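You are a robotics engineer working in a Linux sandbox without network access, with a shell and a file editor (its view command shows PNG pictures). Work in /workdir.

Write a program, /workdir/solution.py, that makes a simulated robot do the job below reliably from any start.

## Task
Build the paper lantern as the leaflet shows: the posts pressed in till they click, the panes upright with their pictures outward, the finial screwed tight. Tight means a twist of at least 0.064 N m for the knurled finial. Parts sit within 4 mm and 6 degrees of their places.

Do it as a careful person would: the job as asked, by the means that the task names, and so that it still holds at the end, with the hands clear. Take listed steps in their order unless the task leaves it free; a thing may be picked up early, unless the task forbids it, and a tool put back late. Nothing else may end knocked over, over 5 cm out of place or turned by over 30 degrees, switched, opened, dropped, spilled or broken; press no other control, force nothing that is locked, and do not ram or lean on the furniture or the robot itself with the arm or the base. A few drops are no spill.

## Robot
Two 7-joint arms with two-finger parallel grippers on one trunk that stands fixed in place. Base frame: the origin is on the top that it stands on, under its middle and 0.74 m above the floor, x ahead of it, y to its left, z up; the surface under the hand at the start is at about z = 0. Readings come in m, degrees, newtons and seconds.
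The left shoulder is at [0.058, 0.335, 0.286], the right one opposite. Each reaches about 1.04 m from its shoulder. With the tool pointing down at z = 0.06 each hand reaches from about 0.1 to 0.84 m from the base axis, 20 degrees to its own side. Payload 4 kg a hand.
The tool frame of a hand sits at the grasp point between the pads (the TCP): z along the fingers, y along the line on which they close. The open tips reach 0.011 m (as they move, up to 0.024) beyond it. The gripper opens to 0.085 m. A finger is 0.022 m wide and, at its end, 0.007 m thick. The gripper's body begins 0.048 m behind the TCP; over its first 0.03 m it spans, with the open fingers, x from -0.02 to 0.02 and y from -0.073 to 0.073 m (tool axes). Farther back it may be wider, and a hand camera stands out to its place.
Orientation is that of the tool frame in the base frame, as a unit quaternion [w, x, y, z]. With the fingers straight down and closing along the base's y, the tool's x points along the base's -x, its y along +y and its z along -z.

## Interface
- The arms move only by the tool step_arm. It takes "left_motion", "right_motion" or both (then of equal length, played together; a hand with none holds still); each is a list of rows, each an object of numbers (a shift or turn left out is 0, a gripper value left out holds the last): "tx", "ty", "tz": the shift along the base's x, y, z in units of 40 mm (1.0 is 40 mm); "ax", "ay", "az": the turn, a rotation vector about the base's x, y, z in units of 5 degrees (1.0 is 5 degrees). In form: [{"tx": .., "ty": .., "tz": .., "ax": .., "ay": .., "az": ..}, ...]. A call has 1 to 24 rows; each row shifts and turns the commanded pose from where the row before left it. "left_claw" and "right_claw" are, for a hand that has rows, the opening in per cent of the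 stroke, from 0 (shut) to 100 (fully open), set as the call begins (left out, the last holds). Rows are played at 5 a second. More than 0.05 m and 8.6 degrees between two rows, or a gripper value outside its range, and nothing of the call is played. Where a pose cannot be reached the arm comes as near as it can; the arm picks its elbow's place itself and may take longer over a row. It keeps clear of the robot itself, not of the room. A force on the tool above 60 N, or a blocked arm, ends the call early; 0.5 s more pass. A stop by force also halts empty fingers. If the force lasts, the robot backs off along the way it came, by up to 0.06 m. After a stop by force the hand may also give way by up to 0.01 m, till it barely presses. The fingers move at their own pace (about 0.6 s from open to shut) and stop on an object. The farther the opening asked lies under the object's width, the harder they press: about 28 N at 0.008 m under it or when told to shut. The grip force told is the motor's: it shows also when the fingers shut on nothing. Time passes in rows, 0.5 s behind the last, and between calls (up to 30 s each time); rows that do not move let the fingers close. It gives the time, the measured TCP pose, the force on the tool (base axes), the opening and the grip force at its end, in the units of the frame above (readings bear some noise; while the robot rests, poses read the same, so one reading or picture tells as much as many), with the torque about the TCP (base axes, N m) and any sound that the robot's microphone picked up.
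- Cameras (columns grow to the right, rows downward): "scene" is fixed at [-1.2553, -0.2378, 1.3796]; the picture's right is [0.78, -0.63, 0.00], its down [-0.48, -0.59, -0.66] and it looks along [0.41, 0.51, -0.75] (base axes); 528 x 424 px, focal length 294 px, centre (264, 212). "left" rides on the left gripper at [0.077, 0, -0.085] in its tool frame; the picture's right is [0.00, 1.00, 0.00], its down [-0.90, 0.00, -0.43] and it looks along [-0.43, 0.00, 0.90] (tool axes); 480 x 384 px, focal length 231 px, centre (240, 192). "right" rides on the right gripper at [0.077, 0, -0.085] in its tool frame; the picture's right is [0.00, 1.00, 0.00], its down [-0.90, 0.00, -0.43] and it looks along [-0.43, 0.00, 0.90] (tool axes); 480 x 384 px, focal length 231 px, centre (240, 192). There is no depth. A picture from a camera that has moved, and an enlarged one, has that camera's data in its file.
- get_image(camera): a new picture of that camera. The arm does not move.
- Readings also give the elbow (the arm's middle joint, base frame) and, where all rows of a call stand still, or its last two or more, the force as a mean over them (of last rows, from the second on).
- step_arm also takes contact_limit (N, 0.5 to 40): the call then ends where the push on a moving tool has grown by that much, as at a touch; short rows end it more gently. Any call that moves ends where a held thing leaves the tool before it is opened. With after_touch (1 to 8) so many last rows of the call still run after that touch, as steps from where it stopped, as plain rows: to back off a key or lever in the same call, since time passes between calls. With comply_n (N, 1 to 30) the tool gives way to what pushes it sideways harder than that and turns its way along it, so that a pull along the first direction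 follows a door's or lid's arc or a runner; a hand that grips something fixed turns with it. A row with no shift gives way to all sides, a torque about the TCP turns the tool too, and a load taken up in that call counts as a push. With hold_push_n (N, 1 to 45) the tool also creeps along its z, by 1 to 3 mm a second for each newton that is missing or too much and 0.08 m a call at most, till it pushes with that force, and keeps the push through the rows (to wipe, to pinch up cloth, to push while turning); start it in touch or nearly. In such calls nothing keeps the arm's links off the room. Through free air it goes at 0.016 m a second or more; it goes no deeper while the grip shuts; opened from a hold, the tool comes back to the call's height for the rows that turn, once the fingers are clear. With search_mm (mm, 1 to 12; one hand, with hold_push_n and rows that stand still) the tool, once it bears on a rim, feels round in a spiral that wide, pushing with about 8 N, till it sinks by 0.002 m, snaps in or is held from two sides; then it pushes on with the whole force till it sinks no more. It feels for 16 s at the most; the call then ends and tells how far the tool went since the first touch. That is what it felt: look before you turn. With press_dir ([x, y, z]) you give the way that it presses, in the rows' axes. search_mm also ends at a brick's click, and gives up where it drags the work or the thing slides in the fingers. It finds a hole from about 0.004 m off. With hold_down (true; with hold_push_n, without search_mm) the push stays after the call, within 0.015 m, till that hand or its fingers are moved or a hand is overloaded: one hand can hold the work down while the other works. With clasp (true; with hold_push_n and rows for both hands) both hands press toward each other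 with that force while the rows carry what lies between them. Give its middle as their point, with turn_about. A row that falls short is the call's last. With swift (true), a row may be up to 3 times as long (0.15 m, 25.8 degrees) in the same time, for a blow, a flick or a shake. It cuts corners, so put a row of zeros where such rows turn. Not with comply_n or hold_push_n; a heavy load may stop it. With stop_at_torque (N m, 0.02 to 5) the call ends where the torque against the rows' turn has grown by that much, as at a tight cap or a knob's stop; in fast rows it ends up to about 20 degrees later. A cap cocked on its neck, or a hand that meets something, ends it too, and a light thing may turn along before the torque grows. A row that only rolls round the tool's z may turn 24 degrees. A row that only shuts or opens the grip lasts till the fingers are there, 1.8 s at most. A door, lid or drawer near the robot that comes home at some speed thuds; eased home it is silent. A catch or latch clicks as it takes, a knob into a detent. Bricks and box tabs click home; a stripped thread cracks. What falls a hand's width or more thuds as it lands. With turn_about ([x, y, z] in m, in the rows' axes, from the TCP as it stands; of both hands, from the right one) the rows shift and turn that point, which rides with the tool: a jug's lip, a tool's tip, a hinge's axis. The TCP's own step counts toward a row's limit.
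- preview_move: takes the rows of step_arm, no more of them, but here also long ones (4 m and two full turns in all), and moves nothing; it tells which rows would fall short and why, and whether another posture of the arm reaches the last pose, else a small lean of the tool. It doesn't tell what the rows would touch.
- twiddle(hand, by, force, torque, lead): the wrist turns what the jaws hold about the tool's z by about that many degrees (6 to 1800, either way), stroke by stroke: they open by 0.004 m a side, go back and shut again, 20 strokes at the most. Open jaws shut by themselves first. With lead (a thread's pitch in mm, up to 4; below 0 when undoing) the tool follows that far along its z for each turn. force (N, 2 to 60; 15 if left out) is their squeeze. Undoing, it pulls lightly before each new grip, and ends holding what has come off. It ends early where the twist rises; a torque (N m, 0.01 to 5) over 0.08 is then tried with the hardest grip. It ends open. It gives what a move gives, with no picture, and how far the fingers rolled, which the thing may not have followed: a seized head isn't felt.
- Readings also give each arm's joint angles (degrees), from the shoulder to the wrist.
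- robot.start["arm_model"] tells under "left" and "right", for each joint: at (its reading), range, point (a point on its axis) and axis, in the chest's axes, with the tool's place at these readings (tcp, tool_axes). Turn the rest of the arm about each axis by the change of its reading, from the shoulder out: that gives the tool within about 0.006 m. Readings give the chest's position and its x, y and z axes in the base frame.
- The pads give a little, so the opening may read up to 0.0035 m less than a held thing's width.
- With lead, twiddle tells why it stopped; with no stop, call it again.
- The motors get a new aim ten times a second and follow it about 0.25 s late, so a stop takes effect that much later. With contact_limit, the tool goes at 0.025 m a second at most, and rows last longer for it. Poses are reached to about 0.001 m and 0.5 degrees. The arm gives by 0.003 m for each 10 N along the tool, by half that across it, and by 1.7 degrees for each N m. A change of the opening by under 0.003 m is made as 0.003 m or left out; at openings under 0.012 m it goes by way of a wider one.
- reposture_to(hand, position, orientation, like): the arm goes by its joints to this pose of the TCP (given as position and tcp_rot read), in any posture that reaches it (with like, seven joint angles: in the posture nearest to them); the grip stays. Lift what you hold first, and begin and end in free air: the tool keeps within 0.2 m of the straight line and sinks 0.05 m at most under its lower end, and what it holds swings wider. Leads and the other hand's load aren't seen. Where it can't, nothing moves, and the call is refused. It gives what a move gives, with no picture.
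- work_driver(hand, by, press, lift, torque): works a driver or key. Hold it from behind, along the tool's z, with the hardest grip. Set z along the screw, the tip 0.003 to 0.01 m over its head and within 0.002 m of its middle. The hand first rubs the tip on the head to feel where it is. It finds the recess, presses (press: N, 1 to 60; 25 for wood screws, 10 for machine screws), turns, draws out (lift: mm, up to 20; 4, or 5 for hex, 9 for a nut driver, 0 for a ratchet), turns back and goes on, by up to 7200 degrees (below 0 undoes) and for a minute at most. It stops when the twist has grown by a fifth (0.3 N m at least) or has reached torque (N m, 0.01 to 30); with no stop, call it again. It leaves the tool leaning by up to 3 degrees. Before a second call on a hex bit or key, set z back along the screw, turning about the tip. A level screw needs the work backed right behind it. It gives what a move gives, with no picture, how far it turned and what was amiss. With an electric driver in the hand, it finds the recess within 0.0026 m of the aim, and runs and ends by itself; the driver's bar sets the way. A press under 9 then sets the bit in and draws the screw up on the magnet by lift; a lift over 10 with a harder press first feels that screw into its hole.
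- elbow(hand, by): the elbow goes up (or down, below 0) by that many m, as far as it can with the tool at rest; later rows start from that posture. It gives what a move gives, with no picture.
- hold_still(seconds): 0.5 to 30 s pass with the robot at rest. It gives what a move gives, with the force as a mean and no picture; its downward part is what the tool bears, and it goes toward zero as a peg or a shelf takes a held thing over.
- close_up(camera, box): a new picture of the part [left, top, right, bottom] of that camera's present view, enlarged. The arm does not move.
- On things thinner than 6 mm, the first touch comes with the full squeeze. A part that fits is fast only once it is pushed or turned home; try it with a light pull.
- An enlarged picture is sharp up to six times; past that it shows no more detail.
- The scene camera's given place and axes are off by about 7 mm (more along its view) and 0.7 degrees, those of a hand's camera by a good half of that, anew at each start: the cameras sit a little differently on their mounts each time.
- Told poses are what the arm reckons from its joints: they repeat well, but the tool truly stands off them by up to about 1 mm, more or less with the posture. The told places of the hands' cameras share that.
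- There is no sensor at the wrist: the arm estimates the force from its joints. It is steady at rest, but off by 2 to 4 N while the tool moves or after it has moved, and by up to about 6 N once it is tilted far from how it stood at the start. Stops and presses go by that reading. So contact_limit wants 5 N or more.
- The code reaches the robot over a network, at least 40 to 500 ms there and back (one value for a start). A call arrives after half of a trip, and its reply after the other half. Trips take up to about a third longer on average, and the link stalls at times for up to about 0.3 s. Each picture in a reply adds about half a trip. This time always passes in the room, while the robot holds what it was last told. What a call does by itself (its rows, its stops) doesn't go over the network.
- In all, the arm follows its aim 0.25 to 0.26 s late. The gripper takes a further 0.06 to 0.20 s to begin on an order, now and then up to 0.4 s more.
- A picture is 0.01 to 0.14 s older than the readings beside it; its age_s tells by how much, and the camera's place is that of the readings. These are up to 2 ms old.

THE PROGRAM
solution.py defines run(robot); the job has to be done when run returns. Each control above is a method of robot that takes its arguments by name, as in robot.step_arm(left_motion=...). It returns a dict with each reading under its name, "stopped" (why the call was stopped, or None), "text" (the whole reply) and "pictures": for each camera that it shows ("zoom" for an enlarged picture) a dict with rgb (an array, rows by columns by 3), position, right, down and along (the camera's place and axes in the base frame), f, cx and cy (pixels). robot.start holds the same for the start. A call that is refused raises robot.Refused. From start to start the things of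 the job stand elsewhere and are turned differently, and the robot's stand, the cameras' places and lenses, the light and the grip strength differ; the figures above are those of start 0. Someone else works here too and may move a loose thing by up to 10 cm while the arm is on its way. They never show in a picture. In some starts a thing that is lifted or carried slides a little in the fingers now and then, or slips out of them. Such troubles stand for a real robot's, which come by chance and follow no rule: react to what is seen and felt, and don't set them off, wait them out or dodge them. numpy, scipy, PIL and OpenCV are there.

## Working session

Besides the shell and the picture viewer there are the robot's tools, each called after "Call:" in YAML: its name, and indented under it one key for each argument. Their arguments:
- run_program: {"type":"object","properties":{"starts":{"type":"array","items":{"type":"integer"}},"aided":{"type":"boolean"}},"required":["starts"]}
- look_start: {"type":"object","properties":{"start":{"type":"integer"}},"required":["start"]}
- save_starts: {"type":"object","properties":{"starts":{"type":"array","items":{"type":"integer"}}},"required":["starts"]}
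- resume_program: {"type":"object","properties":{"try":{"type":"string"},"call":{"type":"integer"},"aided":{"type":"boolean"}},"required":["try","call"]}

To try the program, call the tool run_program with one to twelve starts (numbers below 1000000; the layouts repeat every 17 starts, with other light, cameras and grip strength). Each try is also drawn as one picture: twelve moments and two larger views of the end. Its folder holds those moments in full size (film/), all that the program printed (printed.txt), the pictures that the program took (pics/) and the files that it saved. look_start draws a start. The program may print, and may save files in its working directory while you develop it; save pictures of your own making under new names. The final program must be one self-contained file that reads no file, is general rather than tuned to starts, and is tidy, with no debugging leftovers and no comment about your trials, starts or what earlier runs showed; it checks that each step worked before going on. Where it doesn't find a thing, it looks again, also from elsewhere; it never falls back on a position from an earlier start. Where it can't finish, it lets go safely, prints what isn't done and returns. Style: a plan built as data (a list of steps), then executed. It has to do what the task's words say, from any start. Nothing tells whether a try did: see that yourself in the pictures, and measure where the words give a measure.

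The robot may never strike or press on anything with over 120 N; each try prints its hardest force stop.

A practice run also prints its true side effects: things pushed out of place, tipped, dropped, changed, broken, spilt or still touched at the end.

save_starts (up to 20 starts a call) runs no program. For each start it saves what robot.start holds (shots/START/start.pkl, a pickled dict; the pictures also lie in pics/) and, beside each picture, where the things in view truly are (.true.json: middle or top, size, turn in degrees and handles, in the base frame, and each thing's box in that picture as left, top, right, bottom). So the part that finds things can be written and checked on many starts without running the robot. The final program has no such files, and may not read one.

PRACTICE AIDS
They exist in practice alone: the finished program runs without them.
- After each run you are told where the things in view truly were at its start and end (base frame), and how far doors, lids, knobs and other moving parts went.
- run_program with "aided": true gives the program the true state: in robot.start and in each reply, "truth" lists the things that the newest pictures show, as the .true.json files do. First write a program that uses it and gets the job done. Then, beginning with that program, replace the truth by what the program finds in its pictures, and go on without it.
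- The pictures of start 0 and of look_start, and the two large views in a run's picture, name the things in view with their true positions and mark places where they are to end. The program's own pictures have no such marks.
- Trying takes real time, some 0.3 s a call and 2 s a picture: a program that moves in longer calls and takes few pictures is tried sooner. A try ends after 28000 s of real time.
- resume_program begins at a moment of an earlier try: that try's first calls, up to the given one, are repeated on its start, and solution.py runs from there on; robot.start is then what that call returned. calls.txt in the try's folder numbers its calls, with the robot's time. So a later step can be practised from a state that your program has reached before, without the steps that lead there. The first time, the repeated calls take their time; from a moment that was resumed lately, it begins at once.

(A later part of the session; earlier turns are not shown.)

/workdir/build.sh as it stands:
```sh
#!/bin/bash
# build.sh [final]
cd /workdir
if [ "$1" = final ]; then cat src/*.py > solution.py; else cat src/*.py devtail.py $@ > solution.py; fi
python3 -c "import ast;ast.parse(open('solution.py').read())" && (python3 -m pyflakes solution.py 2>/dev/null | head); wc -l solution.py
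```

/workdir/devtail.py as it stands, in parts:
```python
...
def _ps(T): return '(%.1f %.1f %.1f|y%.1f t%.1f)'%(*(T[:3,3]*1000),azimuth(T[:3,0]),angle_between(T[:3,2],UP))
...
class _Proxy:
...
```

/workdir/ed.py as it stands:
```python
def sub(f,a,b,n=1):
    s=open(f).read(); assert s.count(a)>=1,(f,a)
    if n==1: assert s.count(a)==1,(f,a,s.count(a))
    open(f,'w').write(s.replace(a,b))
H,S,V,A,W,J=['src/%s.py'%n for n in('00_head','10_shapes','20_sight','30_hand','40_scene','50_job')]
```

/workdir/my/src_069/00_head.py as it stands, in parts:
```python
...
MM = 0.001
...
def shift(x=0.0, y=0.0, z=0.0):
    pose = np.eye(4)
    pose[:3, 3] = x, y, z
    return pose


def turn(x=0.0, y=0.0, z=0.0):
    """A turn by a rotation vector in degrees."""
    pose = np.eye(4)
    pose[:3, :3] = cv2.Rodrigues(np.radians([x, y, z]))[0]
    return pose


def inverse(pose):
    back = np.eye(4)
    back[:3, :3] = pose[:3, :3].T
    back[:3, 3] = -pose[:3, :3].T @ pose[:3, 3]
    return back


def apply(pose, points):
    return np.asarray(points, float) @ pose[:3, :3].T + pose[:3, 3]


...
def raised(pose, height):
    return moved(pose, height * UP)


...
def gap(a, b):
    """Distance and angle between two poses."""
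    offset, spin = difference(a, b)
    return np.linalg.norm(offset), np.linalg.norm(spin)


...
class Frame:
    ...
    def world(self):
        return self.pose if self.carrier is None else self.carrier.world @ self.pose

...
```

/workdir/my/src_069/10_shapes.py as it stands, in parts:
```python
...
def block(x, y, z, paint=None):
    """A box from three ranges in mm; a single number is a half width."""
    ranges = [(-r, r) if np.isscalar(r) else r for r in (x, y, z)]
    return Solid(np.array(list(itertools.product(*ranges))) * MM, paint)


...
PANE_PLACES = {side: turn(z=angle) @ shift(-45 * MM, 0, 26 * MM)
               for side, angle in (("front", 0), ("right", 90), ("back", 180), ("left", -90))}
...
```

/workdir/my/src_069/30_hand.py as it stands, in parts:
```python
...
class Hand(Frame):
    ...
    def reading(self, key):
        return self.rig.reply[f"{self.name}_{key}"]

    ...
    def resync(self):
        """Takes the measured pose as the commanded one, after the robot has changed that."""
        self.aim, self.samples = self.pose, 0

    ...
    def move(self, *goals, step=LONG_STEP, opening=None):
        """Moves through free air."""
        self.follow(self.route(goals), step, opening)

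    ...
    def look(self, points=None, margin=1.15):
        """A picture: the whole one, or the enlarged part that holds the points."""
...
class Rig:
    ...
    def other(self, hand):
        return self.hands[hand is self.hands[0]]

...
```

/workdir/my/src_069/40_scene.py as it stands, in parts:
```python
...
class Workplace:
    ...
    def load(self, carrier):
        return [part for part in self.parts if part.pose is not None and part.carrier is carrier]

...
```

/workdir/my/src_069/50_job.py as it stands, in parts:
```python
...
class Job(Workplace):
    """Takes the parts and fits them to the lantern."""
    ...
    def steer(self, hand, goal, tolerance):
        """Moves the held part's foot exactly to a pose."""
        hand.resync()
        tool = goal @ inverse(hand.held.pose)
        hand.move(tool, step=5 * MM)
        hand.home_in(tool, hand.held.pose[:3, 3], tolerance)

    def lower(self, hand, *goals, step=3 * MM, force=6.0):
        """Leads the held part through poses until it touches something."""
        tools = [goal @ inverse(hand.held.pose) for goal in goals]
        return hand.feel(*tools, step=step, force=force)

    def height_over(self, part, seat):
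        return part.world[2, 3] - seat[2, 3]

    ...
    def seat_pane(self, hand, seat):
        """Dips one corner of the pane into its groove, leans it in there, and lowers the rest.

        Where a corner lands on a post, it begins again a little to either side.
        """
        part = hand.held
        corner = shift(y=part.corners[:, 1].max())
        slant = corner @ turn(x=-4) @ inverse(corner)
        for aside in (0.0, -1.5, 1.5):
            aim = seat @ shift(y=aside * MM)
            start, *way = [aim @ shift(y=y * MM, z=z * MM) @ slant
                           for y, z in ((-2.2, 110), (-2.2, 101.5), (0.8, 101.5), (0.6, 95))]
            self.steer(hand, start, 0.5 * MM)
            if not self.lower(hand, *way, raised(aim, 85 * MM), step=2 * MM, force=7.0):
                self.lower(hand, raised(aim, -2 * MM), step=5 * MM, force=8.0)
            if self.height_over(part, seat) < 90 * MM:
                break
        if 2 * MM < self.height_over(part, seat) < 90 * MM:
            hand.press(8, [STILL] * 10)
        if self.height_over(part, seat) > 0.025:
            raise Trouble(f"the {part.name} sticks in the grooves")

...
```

Call:
run_program:
  starts: [1060]
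  aided: true

```text
start 1060: the program ran to its end; ended at 784 s after 449 calls; force stops 0; side effects: none; picture: runs/070_start1060/film.png
truly, at the start (base frame, m): battery tea light middle [0.181, -0.292, 0.019], turned 179.0 degrees; star pane middle [0.287, 0.358, 0.058], turned -98.0 degrees; moon pane middle [0.214, 0.368, 0.058], turned -98.0 degrees; house pane middle [0.277, 0.243, 0.058], turned -98.0 degrees; lantern roof middle [0.35, -0.175, 0.029], turned -80.0 degrees; grooved post middle [0.117, -0.111, 0.069], turned -73.0 degrees; grooved post middle [0.134, -0.168, 0.069], turned -73.0 degrees; knurled finial middle [0.366, 0.077, 0.012], turned -53.0 degrees; folded pink t-shirt middle [0.489, 0.385, 0.031], turned 91.0 degrees; leaflet middle [0.554, 0.03, 0.133], turned -90.0 degrees; folded pink t-shirt middle [0.49, 0.394, 0.01], turned 89.0 degrees; pane rack middle [0.243, 0.306, 0.011], turned -98.0 degrees; lantern base middle [0.25, 0.05, 0.013], turned -90.0 degrees; post rack middle [0.097, -0.148, 0.011], turned -73.0 degrees
truly, at the end (base frame, m): battery tea light middle [0.25, 0.05, 0.039], turned 179.0 degrees; star pane middle [0.205, 0.05, 0.078], turned -90.0 degrees; tree pane middle [0.249, 0.006, 0.078], turned 0.0 degrees; moon pane middle [0.249, 0.096, 0.078], turned -180.0 degrees; house pane middle [0.294, 0.05, 0.078], turned 90.0 degrees; lantern roof middle [0.35, -0.175, 0.029], turned -80.0 degrees; grooved post middle [0.205, 0.095, 0.073], turned -90.0 degrees; grooved post middle [0.205, 0.005, 0.073], turned -90.0 degrees; grooved post middle [0.295, 0.005, 0.073], turned -90.0 degrees; grooved post middle [0.295, 0.095, 0.073], turned -90.0 degrees; knurled finial middle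 [0.472, -0.381, 0.016], turned 153.0 degrees; lantern base middle [0.25, 0.05, 0.013], turned -90.0 degrees; post rack middle [0.097, -0.148, 0.011], turned -73.0 degrees; pane rack middle [0.24, 0.306, 0.011], turned -100.0 degrees; leaflet middle [0.554, 0.03, 0.133], turned -90.0 degrees
The lantern is built.
```

```bash
cd /workdir && awk '/STEP sliding in the tree/,/STEP sliding in the star/' runs/070_start1060/log.txt | grep -v "preview:" | cut -c1-250 | sed 's/J[-0-9,]* //' | tail -32; echo; grep -l "sticks in the grooves" runs/*/printed.txt | wc -l; grep -c "sticks in the grooves" runs/0[4-6]*/printed.txt | grep -v ":0"; echo; grep -c "not find its socket" runs/0[4-6]*/printed.txt | grep -v ":0"; ls -d runs/0[4-6]*| wc -l
```

```text
STEP sliding in the tree pane t678 call 386
   grasp tree pane right pick (202.5 252.1 105.9|y81.9 t174.4) strain 0.00 place (250.1 5.3 127.2|y-179.8 t179.9) strain 0.08 cpu0.3
      #388 t683.3 step l n9  P[370.4, 571.6, 419.5] F[-1.5, -3.2, 0.3] w85.2/0 
      #390 t686.6 step r n9 {'right_claw': 28.7} P[222.3, 198.6, 179.5] F[0.5, 0.8, -0.2] w24.8/0 
      #391 t688.5 step r n5 {'right_claw': 28.7} P[209.1, 250.6, 175.9] F[1.2, -0.2, -0.5] w24.8/0 
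   fit068 t688 tree pane 0.90 (191.9 254.2 6.4|y-8.4 t5.3) | tree [1.3,-1.1,0,0,0.3,-0.3] cpu0.0
      #394 t690.9 step r n3  P[204.8, 253.2, 151.0] F[2.0, 0.5, 2.7] w24.8/0 
      #395 t693.8 step r n10 {'contact_limit': 9.0} P[201.2, 252.6, 105.9] F[-0.2, 0.8, 0.3] w24.8/0 
      #396 t695.1 step r n2  P[201.5, 253.8, 105.7] F[0.6, 0.8, 0.4] w24.8/0 
   home_in [0.  0.8 0.1] -> [-0.3 -0.4  0.3] ang 0.28
   fit069 t695 tree pane 0.94 (194.5 254.0 6.3|y-7.6 t3.6) | tree [-1.0,-0.2,0,0,1.7,0.9] cpu0.0
      #398 t697.8 step r n4 {'right_claw': 0.0} P[201.6, 253.7, 105.7] F[0.6, 0.3, 0.9] w2.4/19 
      #400 t700.4 step r n6  P[192.5, 254.8, 137.1] F[0.2, -1.0, 0.4] w2.4/19 
      #402 t703.3 step r n8  P[211.3, 171.3, 267.9] F[1.3, -0.2, -0.2] w2.4/19 
      #403 t706.0 step r n9  P[249.8, 4.8, 268.6] F[1.3, 0.4, 0.6] w2.4/19 
   fit070 t706 base 0.86 (248.9 50.1 1.3|y0.2 t0.1) post 0.68  post 0.79  post 0.76  post 0.70  | base[-1.0,-0.3,0,0,0,0] cpu0.1
      #405 t708.6 step r n5 {'contact_limit': 8.0} P[249.4, 4.7, 249.2] F[0.4, 1.2, -0.5] w2.4/19 
      #406 t709.7 step r n1  P[249.4, 4.8, 249.5] F[0.3, 1.2, -0.5] w2.4/19 
      #409 t713.6 step l n9 {'left_claw': 100.0} P[285.5, 204.4, 375.7] F[2.0, -1.5, 0.1] w85.2/0 
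   meas071 t714 tree pane 0.93 (247.5 4.3 150.0|y90.3 t0.5) 0.00/0.97/0.94/0.95/0.65/0.63 inhand [1.5, -0.7, -0.5] [0.3, 0.3, -0.2] base (248.8 50.0 1.4|y0.2 t0.1) views 2
      #411 t716.8 step r n4  P[245.1, 5.8, 239.0] F[0.9, 0.2, 0.3] w2.4/19 
   home_in [ 0.2 -0.3  0.5] -> [ 0.2 -0.3  0.5] ang 0.27
      #412 t721.5 step r n19 {'contact_limit': 7.0} P[249.7, 5.7, 211.1] F[0.1, -0.3, 1.0] w2.4/19 
      #413 t725.9 step r n18 {'contact_limit': 8.0} P[249.2, 5.8, 126.0] F[1.2, 0.3, 3.4] w2.4/19 
      #414 t727.8 step r n4 {'right_claw': 19.3} P[248.9, 5.8, 125.0] F[1.7, 0.1, 0.7] w16.0/0 
      #415 t729.9 step r n6  P[248.9, 5.2, 186.3] F[0.8, -0.7, 0.5] w16.0/0 
   fit072 t730 tree pane 0.93 (249.2 5.1 25.9|y90.5 t0.4) base 0.91  post 0.73  post 0.91  post 0.84  post 0.69  | base[0.1,-0.1,-0.1,0.1,0,0.1] View[-0.8,-0.2,-1.0,-0.2,0.2,0.2] tree [0,0.2,-1.3,-0.2,-0.5,0.2] cpu0.3
  > read_picture tree pane t730
   snow doubtful False (249.2 5.1 25.9|y90.5 t0.4)
STEP sliding in the star pane t730 call 417

9
runs/042_start1021/printed.txt:4
runs/069_start1060/printed.txt:3

runs/059_start1040/printed.txt:1
runs/068_start348/printed.txt:1
runs/068_start356/printed.txt:1
runs/069_start1063/printed.txt:1
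runs/069_start1068/printed.txt:1
115
```

```bash
cd /workdir && sed -n 458,534p runs/069_start1060/calls.txt | awk '{printf "%s:%s:%s ", $1,$2,substr($4,1,4)} END{print ""}'; cat runs/069_start1060/pics/508_zoom.json | head -30
```

```text
458:754.1:step 459:755.4:step 460:756.7:step 461:758.0:step 462:759.3:step 463:762.3:step 464:763.8:step 465:765.1:step 466:768.1:step 467:769.5:step 468:772.5:step 469:772.9:prev 470:774.5:step 471:775.0:prev 472:776.3:step 473:776.7:clos 474:778.9:step 475:780.0:step 476:780.3:clos 477:781.0:clos 478:783.9:step 479:786.9:step 480:788.4:step 481:789.6:step 482:790.9:step 483:792.2:step 484:793.5:step 485:796.5:step 486:798.0:step 487:799.3:step 488:800.5:step 489:803.2:step 490:803.6:prev 491:805.3:step 492:805.8:prev 493:807.1:step 494:807.5:clos 495:809.6:step 496:810.7:step 497:811.1:clos 498:811.8:clos 499:814.8:step 500:816.1:step 501:819.0:step 502:820.5:step 503:821.8:step 504:823.1:step 505:824.4:step 506:825.7:step 507:828.6:step 508:830.0:step 509:831.3:step 510:832.6:step 511:833.9:step 512:836.8:step 513:837.2:prev 514:838.9:step 515:839.3:prev 516:840.5:step 517:840.9:clos 518:843.2:step 519:844.3:step 520:844.7:clos 521:845.3:clos 522:848.3:step 523:851.4:step 524:852.9:step 525:854.1:step 526:855.4:step 527:856.8:step 528:858.1:step 529:862.7:step 530:867.2:step 531:869.1:step 532:871.2:step 533:871.5:clos 534:872.1:clos 
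{"position": [0.306, 0.3111, 0.4108], "right": [0.9843, -0.1764, -0.0022], "down": [-0.0983, -0.5583, 0.8238], "along": [-0.1466, -0.8107, -0.5669], "f": 925.1, "cx": 244.0, "cy": 204.0, "age_s": 0.033}
```

```bash
cd /workdir && python3 - <<'EOF'
import pickle
st=pickle.load(open('runs/070_start1060/state_06.pkl','rb'))
open('my/x_stick.py','w').write('''

def run(robot):
    pics={h:robot.get_image(camera=h)['pictures'][h] for h in('left','right')}
    class R:
        Refused=robot.Refused
        start={**robot.start,'arm_model':%r,'pictures':pics}
        def __getattr__(s,k): return getattr(robot,k)
    job=Job(_Proxy(R())); _J[0]=job
    hand=min(job.rig.hands,key=lambda h:h.opening); part=job.panes['tree']
    nominal=shift(.25,.05,0)@PANE_PLACES['right']
    corner=shift(y=part.corners[:,1].max()); slant=corner@turn(x=-4)@inverse(corner)
    first=shift(y=-2.2*MM,z=110*MM)@slant
    g=min(part.grasps,key=lambda g:np.dot(gap(nominal@first@g.pose,hand.pose),(1,MM)))
    part.pose,part.carrier,hand.held,part.grasp=inverse(g.pose),hand,part,g
    seat=part.world@inverse(first); print('seat',_ps(seat),_ps(nominal))
    for dx,dy,yaw in [(0,0,0),(1,0,0),(-1,0,0),(0,0,1),(0,0,-1),(2,0,0),(-2,0,0),(0,0,2),(0,0,-2),(0,3,0),(0,-3,0),(0,0,0)]:
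        aim=seat@shift(dx*MM,dy*MM)@corner@turn(z=yaw)@inverse(corner)
        start,*way=[aim@shift(y=y*MM,z=z*MM)@slant for y,z in ((-2.2,110),(-2.2,101.5),(0.8,101.5),(0.6,95))]
        job.steer(hand,start,.5*MM)
        t=job.lower(hand,*way,raised(aim,85*MM),step=2*MM,force=7.0)
        print((dx,dy,yaw),t,'h %%.1f'%%(job.height_over(part,seat)*1000),hand.reading('wrist_force'),hand.reading('wrist_torque'))
        hand.resync(); hand.move(raised(hand.aim,112*MM-job.height_over(part,seat)),step=3*MM)
'''%(st['start']['arm_model'],))
EOF
./build.sh my/x_stick.py
```

```text
2925 solution.py
```

Call:
resume_program:
  try: "069_start1060"
  call: 462
  aided: true

```text
start 1060: the program ran to its end; ended at 860 s after 58 calls; force stops 0; side effects: lantern tree is still touched; picture: runs/071_start1060/film.png
truly, at the start (base frame, m): battery tea light middle [0.181, -0.292, 0.019], turned 179.0 degrees; star pane middle [0.287, 0.358, 0.058], turned -98.0 degrees; moon pane middle [0.214, 0.368, 0.058], turned -98.0 degrees; house pane middle [0.277, 0.243, 0.058], turned -98.0 degrees; lantern roof middle [0.35, -0.175, 0.029], turned -80.0 degrees; grooved post middle [0.117, -0.111, 0.069], turned -73.0 degrees; grooved post middle [0.134, -0.168, 0.069], turned -73.0 degrees; knurled finial middle [0.366, 0.077, 0.012], turned -53.0 degrees; folded pink t-shirt middle [0.489, 0.385, 0.031], turned 91.0 degrees; leaflet middle [0.554, 0.03, 0.133], turned -90.0 degrees; folded pink t-shirt middle [0.49, 0.394, 0.01], turned 89.0 degrees; pane rack middle [0.243, 0.306, 0.011], turned -98.0 degrees; lantern base middle [0.25, 0.05, 0.013], turned -90.0 degrees; post rack middle [0.097, -0.148, 0.011], turned -73.0 degrees
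truly, at the end (base frame, m): battery tea light middle [0.251, 0.05, 0.039], turned 179.0 degrees; star pane middle [0.286, 0.359, 0.058], turned -98.0 degrees; tree pane middle [0.241, 0.005, 0.194], turned 0.0 degrees; moon pane middle [0.25, 0.095, 0.078], turned -180.0 degrees; house pane middle [0.295, 0.051, 0.078], turned 90.0 degrees; lantern roof middle [0.35, -0.175, 0.029], turned -80.0 degrees; grooved post middle [0.205, 0.095, 0.073], turned -89.0 degrees; grooved post middle [0.205, 0.005, 0.073], turned -90.0 degrees; grooved post middle [0.295, 0.005, 0.073], turned -90.0 degrees; grooved post middle [0.295, 0.095, 0.073], turned -90.0 degrees; knurled finial middle [0.471, -0.38, 0.016], turned 153.0 degrees; lantern base middle [0.25, 0.05, 0.013], turned -90.0 degrees; post rack middle [0.097, -0.148, 0.011], turned -73.0 degrees; leaflet middle [0.554, 0.03, 0.133], turned -90.0 degrees; pane rack middle [0.242, 0.306, 0.011], turned -98.0 degrees; folded pink t-shirt middle [0.489, 0.385, 0.031], turned 91.0 degrees
seat (247.8 3.9 28.8|y90.2 t0.5) (250.0 5.0 26.0|y90.0 t0.0)
(0, 0, 0) True h 104.0 [2.2, 0.8, -0.4] [0.01, 0.24, 0.12]
(1, 0, 0) True h 103.9 [2.5, -0.4, -0.9] [0.05, 0.29, 0.15]
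(-1, 0, 0) True h 103.7 [2.0, 0.8, 1.5] [-0.03, 0.28, 0.06]
(0, 0, 1) True h 103.5 [1.9, -1.4, 0.9] [0.27, 0.05, 0.0]
(0, 0, -1) True h 103.6 [1.0, -0.9, 0.7] [0.18, 0.06, 0.09]
(2, 0, 0) True h 103.4 [1.5, 0.9, -0.2] [-0.02, 0.16, 0.06]
(-2, 0, 0) True h 103.7 [1.9, -0.3, 0.3] [0.12, 0.13, 0.09]
(0, 0, 2) True h 103.3 [2.5, 0.6, 0.8] [-0.04, 0.3, 0.08]
(0, 0, -2) True h 102.9 [1.7, -1.4, 1.2] [0.32, 0.14, 0.12]
(0, 3, 0) True h 103.2 [1.2, -0.8, -2.2] [0.17, -0.01, 0.17]
(0, -3, 0) True h 102.6 [1.0, 0.1, -0.8] [0.04, 0.08, 0.03]
(0, 0, 0) True h 102.5 [1.8, 0.3, 1.6] [-0.02, 0.12, 0.05]
```

```bash
cd /workdir; cp my/final_069.py solution.py; grep -v "preview:" runs/071_start1060/log.txt | sed 's/J[-0-9,]* //' | cut -c1-330 | head -24; grep -n "groove" my/*.txt notes* 2>/dev/null | head
```

```text
      #1 t761.8 step r n2  P[244.2, 5.2, 241.1] F[2.0, -0.7, -0.5] w2.4/19 
   home_in [-0.   0.   0.2] -> [-0.   0.   0.2] ang 0.00
      #2 t764.7 step r n19 {'contact_limit': 7.0} P[241.4, 6.1, 232.6] F[2.2, 0.8, -0.4] w2.4/19 stopped in row 10 (right hand): the force on the tool changed by as much as was asked; the commanded pose now lies on the row's line, as far along as the tool got
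      #3 t766.4 step r n4  P[241.4, 5.2, 241.0] F[0.9, 0.9, -0.5] w2.4/20 
      #4 t767.7 step r n2  P[243.9, 7.0, 240.6] F[0.6, 0.8, -0.2] w2.4/19 
      #5 t769.0 step r n2  P[244.0, 5.8, 241.7] F[1.1, 0.2, -1.0] w2.4/19 
   home_in [ 0.3 -0.8  0.7] -> [ 0.2  0.4 -0.4] ang 0.00
      #6 t772.0 step r n19 {'contact_limit': 7.0} P[241.5, 6.1, 232.5] F[2.5, -0.4, -0.9] w2.4/19 stopped in row 11 (right hand): the force on the tool changed by as much as was asked; the commanded pose now lies on the row's line, as far along as the tool got
      #7 t773.7 step r n4  P[241.3, 5.4, 240.4] F[3.0, 0.6, -1.1] w2.4/19 
      #8 t775.0 step r n2  P[243.8, 4.9, 241.5] F[1.3, -0.1, -1.0] w2.4/20 
      #9 t776.2 step r n2  P[244.8, 3.7, 241.2] F[0.8, 0.3, -1.2] w2.4/19 
      #10 t777.5 step r n2  P[243.8, 3.7, 241.3] F[0.7, 0.4, -1.4] w2.4/19 
      #11 t778.8 step r n2  P[243.8, 3.7, 241.2] F[0.7, 0.4, -1.5] w2.4/19 
      #12 t780.1 step r n2  P[244.5, 4.9, 241.3] F[-0.4, 0.4, -1.3] w2.4/19 
   home_in [ 0.4 -0.9 -0.2] -> [-0.3 -0.9  0. ] ang 0.11
      #13 t783.1 step r n19 {'contact_limit': 7.0} P[242.0, 5.2, 232.3] F[2.0, 0.8, 1.5] w2.4/20 stopped in row 11 (right hand): the force on the tool changed by as much as was asked; the commanded pose now lies on the row's line, as far along as the tool got
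      #14 t784.8 step r n4  P[241.3, 5.0, 241.0] F[0.7, 1.7, -0.9] w2.4/19 
      #15 t786.1 step r n2  P[244.3, 5.1, 241.0] F[0.9, 0.6, -1.0] w2.4/19 
      #16 t787.4 step r n2  P[244.4, 6.3, 241.1] F[1.3, 0.2, -0.5] w2.4/19 
      #17 t788.6 step r n2  P[244.4, 5.1, 241.2] F[1.2, 0.5, -0.3] w2.4/19 
      #18 t789.9 step r n2  P[243.4, 6.2, 242.0] F[1.8, 0.7, -0.5] w2.4/20 
      #19 t791.2 step r n2  P[244.3, 5.1, 240.9] F[0.7, 0.9, -0.6] w2.4/19 
   home_in [-0.1  0.6  0.3] -> [-0.3  0.6  0.4] ang 0.16
      #20 t794.1 step r n19 {'contact_limit': 7.0} P[241.4, 5.7, 232.1] F[1.9, -1.4, 0.9] w2.4/19 stopped in row 10 (right hand): the force on the tool changed by as much as was asked; the commanded pose now lies on the row's line, as far along as the tool got
```

```bash
cd /workdir && python3 - <<'EOF'
s=open('my/x_stick.py').read()
a=s.index("    for dx,dy,yaw in")
s=s[:a]+'''    other=job.rig.other(hand); ims=[]
    def shots():
        for y in(-45,45):
            pts=apply(shift(.25+y*MM,.005,.132),block(14,14,12).corners)
            for h in(other,hand): ims.append(cv2.resize(cv2.rotate(h.look(pts,1.2).rgb[...,::-1].astype(np.uint8),cv2.ROTATE_180),(480,384)))
    aim=seat
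    start,*way=[aim@shift(y=y*MM,z=z*MM)@slant for y,z in ((-2.2,110),(-2.2,101.5),(0.8,101.5),(0.6,95))]
    shots()
    for w in way:
        t=job.lower(hand,w,step=1*MM,force=7.0)
        print(t,'h %.1f'%(job.height_over(part,seat)*1000),_ps(hand.pose),hand.reading('wrist_force'),hand.reading('wrist_torque'))
        if w is not way[0] or t: shots()
        if t: break
    cv2.imwrite('contact.png',np.vstack([np.hstack(ims[i:i+4]) for i in range(0,len(ims),4)]))
'''
open('my/x_stick2.py','w').write(s)
EOF
./build.sh my/x_stick2.py
```

```text
2932 solution.py
```

Call:
resume_program:
  try: "069_start1060"
  call: 462
  aided: true

```text
start 1060: the program ran to its end; ended at 774 s after 17 calls; force stops 0; side effects: lantern tree is still touched; picture: runs/072_start1060/film.png
truly, at the start (base frame, m): battery tea light middle [0.181, -0.292, 0.019], turned 179.0 degrees; star pane middle [0.287, 0.358, 0.058], turned -98.0 degrees; moon pane middle [0.214, 0.368, 0.058], turned -98.0 degrees; house pane middle [0.277, 0.243, 0.058], turned -98.0 degrees; lantern roof middle [0.35, -0.175, 0.029], turned -80.0 degrees; grooved post middle [0.117, -0.111, 0.069], turned -73.0 degrees; grooved post middle [0.134, -0.168, 0.069], turned -73.0 degrees; knurled finial middle [0.366, 0.077, 0.012], turned -53.0 degrees; folded pink t-shirt middle [0.489, 0.385, 0.031], turned 91.0 degrees; leaflet middle [0.554, 0.03, 0.133], turned -90.0 degrees; folded pink t-shirt middle [0.49, 0.394, 0.01], turned 89.0 degrees; pane rack middle [0.243, 0.306, 0.011], turned -98.0 degrees; lantern base middle [0.25, 0.05, 0.013], turned -90.0 degrees; post rack middle [0.097, -0.148, 0.011], turned -73.0 degrees
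truly, at the end (base frame, m): battery tea light middle [0.251, 0.05, 0.039], turned 179.0 degrees; star pane middle [0.286, 0.359, 0.058], turned -98.0 degrees; tree pane middle [0.242, 0.005, 0.186], turned 0.0 degrees; moon pane middle [0.25, 0.095, 0.078], turned -180.0 degrees; house pane middle [0.295, 0.051, 0.078], turned 90.0 degrees; lantern roof middle [0.35, -0.175, 0.029], turned -80.0 degrees; grooved post middle [0.205, 0.095, 0.073], turned -89.0 degrees; grooved post middle [0.205, 0.005, 0.073], turned -90.0 degrees; grooved post middle [0.295, 0.005, 0.073], turned -90.0 degrees; grooved post middle [0.295, 0.095, 0.073], turned -90.0 degrees; knurled finial middle [0.471, -0.38, 0.016], turned 153.0 degrees; lantern base middle [0.25, 0.05, 0.013], turned -90.0 degrees; post rack middle [0.097, -0.148, 0.011], turned -73.0 degrees; leaflet middle [0.554, 0.03, 0.133], turned -90.0 degrees; pane rack middle [0.242, 0.306, 0.011], turned -98.0 degrees; folded pink t-shirt middle [0.489, 0.385, 0.031], turned 91.0 degrees
seat (247.8 3.9 28.8|y90.2 t0.5) (250.0 5.0 26.0|y90.0 t0.0)
False h 103.9 (244.2 5.8 232.5|y-179.8 t176.3) [1.0, 1.5, 0.7] [-0.16, 0.07, 0.06]
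False h 104.1 (241.0 5.6 232.7|y-179.8 t176.3) [2.0, 0.5, 0.0] [0.06, 0.23, 0.06]
True h 104.0 (241.3 5.9 232.6|y-179.8 t176.3) [1.9, 0.1, 1.0] [0.03, 0.25, 0.09]
```

```bash
cd /workdir && cp my/final_069.py solution.py; ls runs/072_start1060
```

```text
calls.txt
contact.png
film
film.png
log.txt
pics
printed.txt
solution.py
```

View /workdir/runs/072_start1060/contact.png

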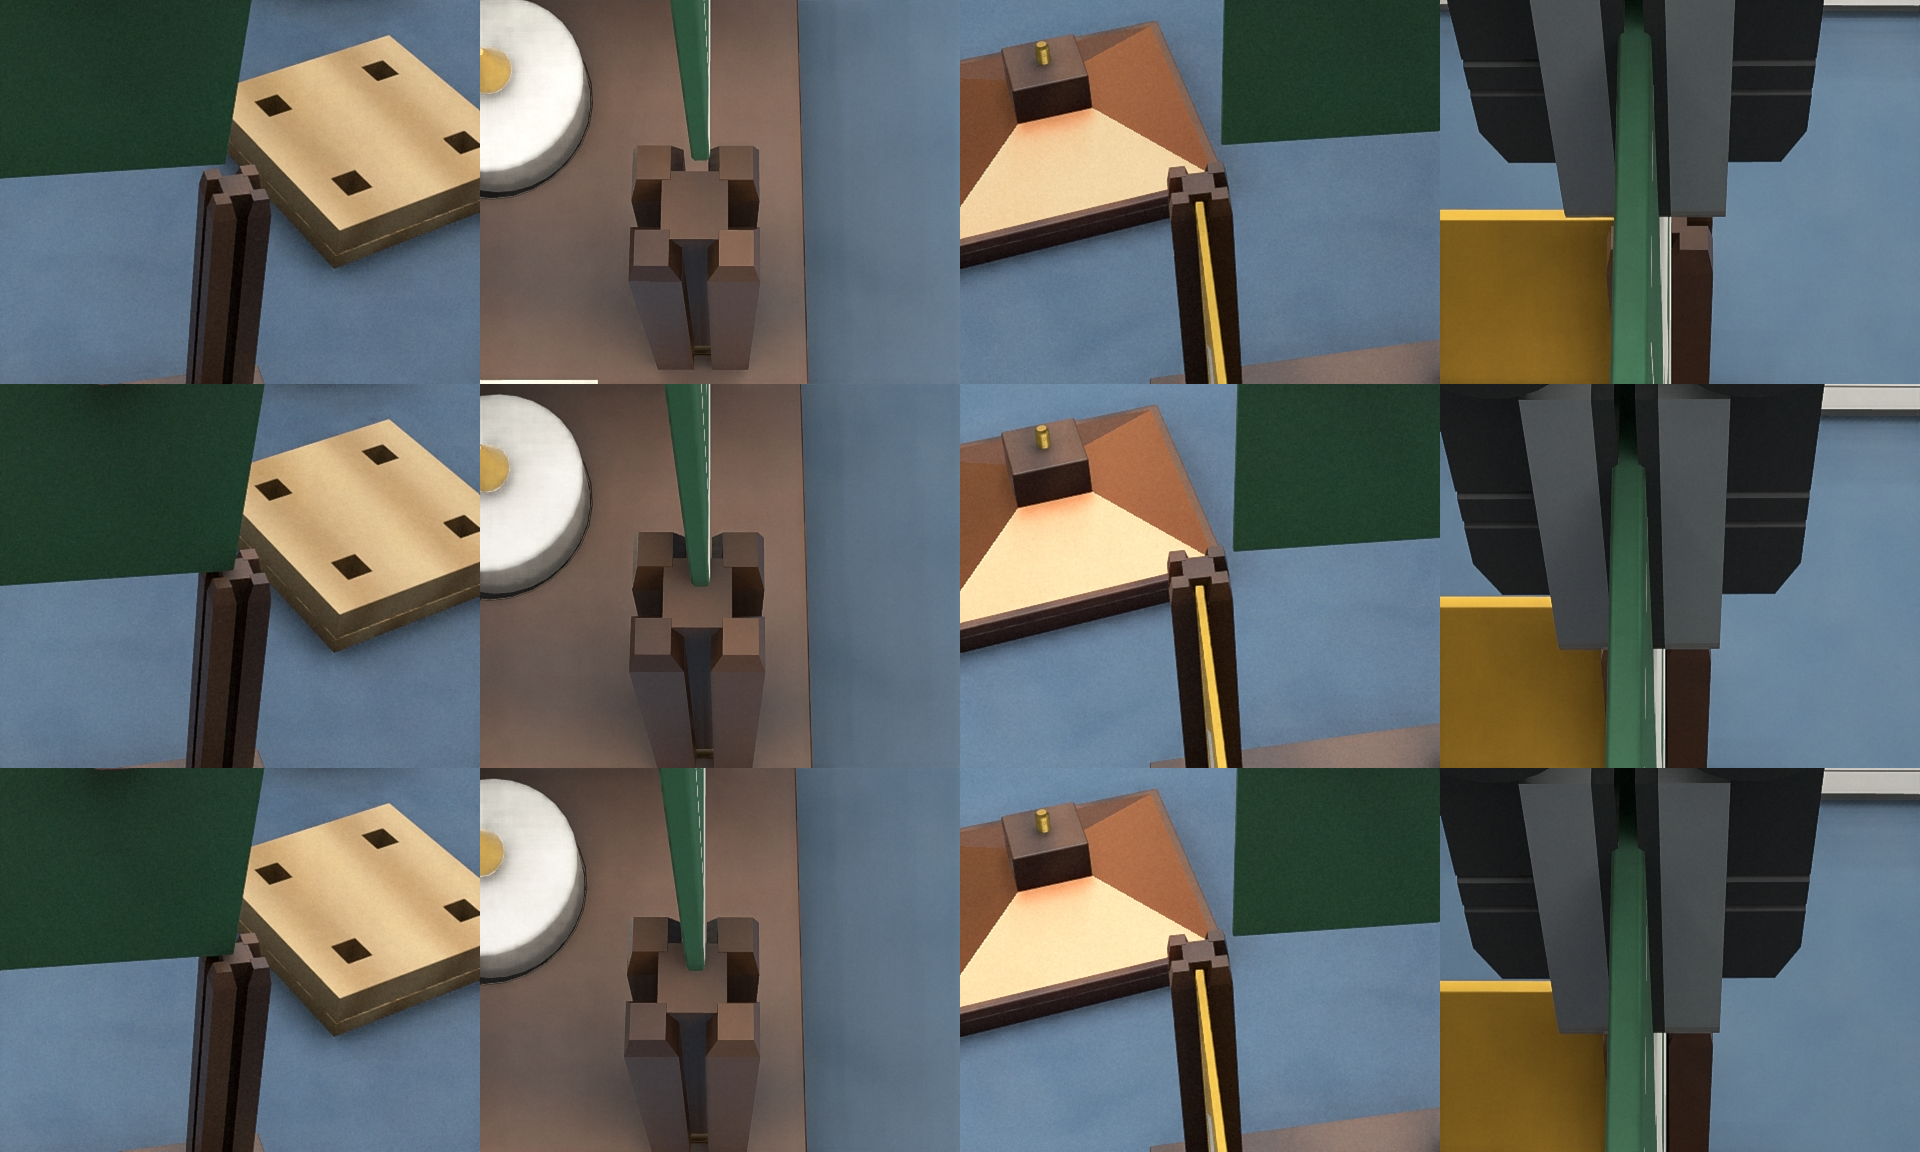

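```bash
cd /workdir && python3 - <<'EOF'
s=open('my/x_stick.py').read()
a=s.index("    for dx,dy,yaw in")
s=s[:a]+'''    slant=corner@turn(x=-6)@inverse(corner)
    for dx,dy,dz in [(0,0,0),(0,-2,0),(0,-2,-3),(0,-2,-6),(0,-4,-3),(0,-4,-6),(1.2,-2,-3),(-1.2,-2,-3),(0,-2,1),(0,0,-3),(0,0,0)]:
        aim=seat@shift(dx*MM,dy*MM,dz*MM)
        start,*way=[aim@shift(y=y*MM,z=z*MM)@slant for y,z in ((-2.2,110+3),(-2.2,99),(0.8,99),(0.6,93))]
        job.steer(hand,start,.5*MM)
        t=job.lower(hand,*way,raised(aim,83*MM),step=2*MM,force=7.0)
        print((dx,dy,dz),t,'h %.1f'%(job.height_over(part,seat)*1000),hand.reading('wrist_force'),hand.reading('wrist_torque'))
        hand.resync(); hand.move(raised(hand.aim,112*MM-job.height_over(part,seat)),step=3*MM)
        r=robot.get_image(camera=job.rig.other(hand).name); print('    ',[(t['centre'],t.get('tilt')) for t in r['truth'] if 'tree' in t['name']],_ps(hand.pose))
'''
open('my/x_stick3.py','w').write(s)
EOF
./build.sh my/x_stick3.py
```

```text
2927 solution.py
```

Call:
resume_program:
  try: "069_start1060"
  call: 462
  aided: true

```text
start 1060: the program ran to its end; ended at 906 s after 71 calls; force stops 0; side effects: lantern tree is still touched; picture: runs/073_start1060/film.png
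truly, at the start (base frame, m): battery tea light middle [0.181, -0.292, 0.019], turned 179.0 degrees; star pane middle [0.287, 0.358, 0.058], turned -98.0 degrees; moon pane middle [0.214, 0.368, 0.058], turned -98.0 degrees; house pane middle [0.277, 0.243, 0.058], turned -98.0 degrees; lantern roof middle [0.35, -0.175, 0.029], turned -80.0 degrees; grooved post middle [0.117, -0.111, 0.069], turned -73.0 degrees; grooved post middle [0.134, -0.168, 0.069], turned -73.0 degrees; knurled finial middle [0.366, 0.077, 0.012], turned -53.0 degrees; folded pink t-shirt middle [0.489, 0.385, 0.031], turned 91.0 degrees; leaflet middle [0.554, 0.03, 0.133], turned -90.0 degrees; folded pink t-shirt middle [0.49, 0.394, 0.01], turned 89.0 degrees; pane rack middle [0.243, 0.306, 0.011], turned -98.0 degrees; lantern base middle [0.25, 0.05, 0.013], turned -90.0 degrees; post rack middle [0.097, -0.148, 0.011], turned -73.0 degrees
truly, at the end (base frame, m): battery tea light middle [0.251, 0.049, 0.039], turned 179.0 degrees; star pane middle [0.286, 0.359, 0.058], turned -98.0 degrees; tree pane middle [0.247, 0.005, 0.194], turned 0.0 degrees; moon pane middle [0.249, 0.096, 0.078], turned -180.0 degrees; house pane middle [0.295, 0.05, 0.078], turned 90.0 degrees; lantern roof middle [0.35, -0.175, 0.029], turned -80.0 degrees; grooved post middle [0.205, 0.095, 0.073], turned -90.0 degrees; grooved post middle [0.205, 0.005, 0.073], turned -90.0 degrees; grooved post middle [0.295, 0.005, 0.073], turned -90.0 degrees; grooved post middle [0.295, 0.095, 0.073], turned -90.0 degrees; knurled finial middle [0.471, -0.38, 0.016], turned 153.0 degrees; lantern base middle [0.25, 0.05, 0.013], turned -90.0 degrees; post rack middle [0.097, -0.148, 0.011], turned -73.0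 degrees; leaflet middle [0.554, 0.03, 0.133], turned -90.0 degrees; pane rack middle [0.242, 0.306, 0.011], turned -98.0 degrees; folded pink t-shirt middle [0.489, 0.385, 0.031], turned 91.0 degrees
seat (247.8 3.9 28.8|y90.2 t0.5) (250.0 5.0 26.0|y90.0 t0.0)
(0, 0, 0) True h 103.6 [1.0, -1.6, 0.2] [0.25, -0.02, 0.12]
     [([0.244, 0.005, 0.193], 5)] (241.3 5.1 239.7|y-179.8 t174.5)
(0, -2, 0) False h 83.8 [2.6, 1.6, 1.1] [0.09, -0.24, 0.12]
     [([0.248, 0.003, 0.194], 0)] (249.8 3.7 240.3|y-179.8 t179.4)
(0, -2, -3) False h 80.7 [1.1, 0.1, 0.3] [0.46, -0.27, 0.07]
     [([0.248, 0.003, 0.193], 1)] (250.2 3.8 240.0|y180.0 t179.4)
(0, -2, -6) False h 77.4 [1.5, 1.6, 0.8] [-0.15, -0.09, 0.05]
     [([0.248, 0.004, 0.195], 1)] (250.0 4.5 240.9|y-179.5 t179.6)
(0, -4, -3) False h 79.9 [0.6, 0.5, -0.5] [-0.02, 0.09, 0.18]
     [([0.25, 0.004, 0.195], 0)] (252.2 4.7 241.0|y-179.7 t179.4)
(0, -4, -6) False h 76.8 [1.4, 1.9, 1.2] [0.03, 0.15, 0.1]
     [([0.25, 0.004, 0.194], 1)] (251.9 4.5 240.7|y-179.8 t179.5)
(1.2, -2, -3) False h 79.4 [1.6, -1.0, -0.4] [0.2, 0.12, 0.15]
     [([0.249, 0.005, 0.195], 0)] (251.0 4.8 241.1|y-179.8 t179.3)
(-1.2, -2, -3) False h 80.7 [1.7, 3.7, 0.9] [0.04, 0.14, 0.02]
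     [([0.248, 0.002, 0.193], 1)] (249.9 2.8 240.2|y-179.8 t179.6)
(0, -2, 1) False h 84.5 [0.2, 1.2, 1.3] [0.18, -0.16, 0.08]
     [([0.249, 0.003, 0.193], 1)] (251.0 4.0 240.2|y-179.9 t179.5)
(0, 0, -3) False h 80.4 [4.9, 1.4, 2.4] [0.07, 0.18, 0.09]
     [([0.247, 0.003, 0.194], 2)] (248.2 3.8 240.7|y-179.4 t179.5)
(0, 0, 0) False h 82.7 [1.6, 0.2, -0.1] [0.06, -0.11, 0.15]
     [([0.247, 0.005, 0.194], 2)] (248.8 5.3 241.1|y180.0 t179.4)
```

```bash
cd /workdir && cp my/final_069.py solution.py
```

```text
(no output)
```

```bash
cd /workdir && cat > my/e_74.py <<'EOF'
from ed import *
sub(J,"slant = corner @ turn(x=-4) @ inverse(corner)","slant = corner @ turn(x=-6) @ inverse(corner)")
sub(J,"for aside in (0.0, -1.5, 1.5):","for aside in (0.0, -2.0, 2.0):")
sub(J,"((-2.2, 110), (-2.2, 101.5), (0.8, 101.5), (0.6, 95))]","((-3, 110), (-3, 99), (0.8, 99), (0.6, 93))]")
sub(J,"raised(aim, 85 * MM), step=2 * MM, force=7.0)","raised(aim, 83 * MM), step=2 * MM, force=7.0)")
EOF
PYTHONPATH=. python3 my/e_74.py && cat > my/x_cfg.py <<'EOF'

_SEED=7; _DROPS={'pane':1,'tea light':.4,'roof':.4,'finial':.5}
EOF
./build.sh my/x_drop.py my/x_cfg.py
```

```text
2928 solution.py
```

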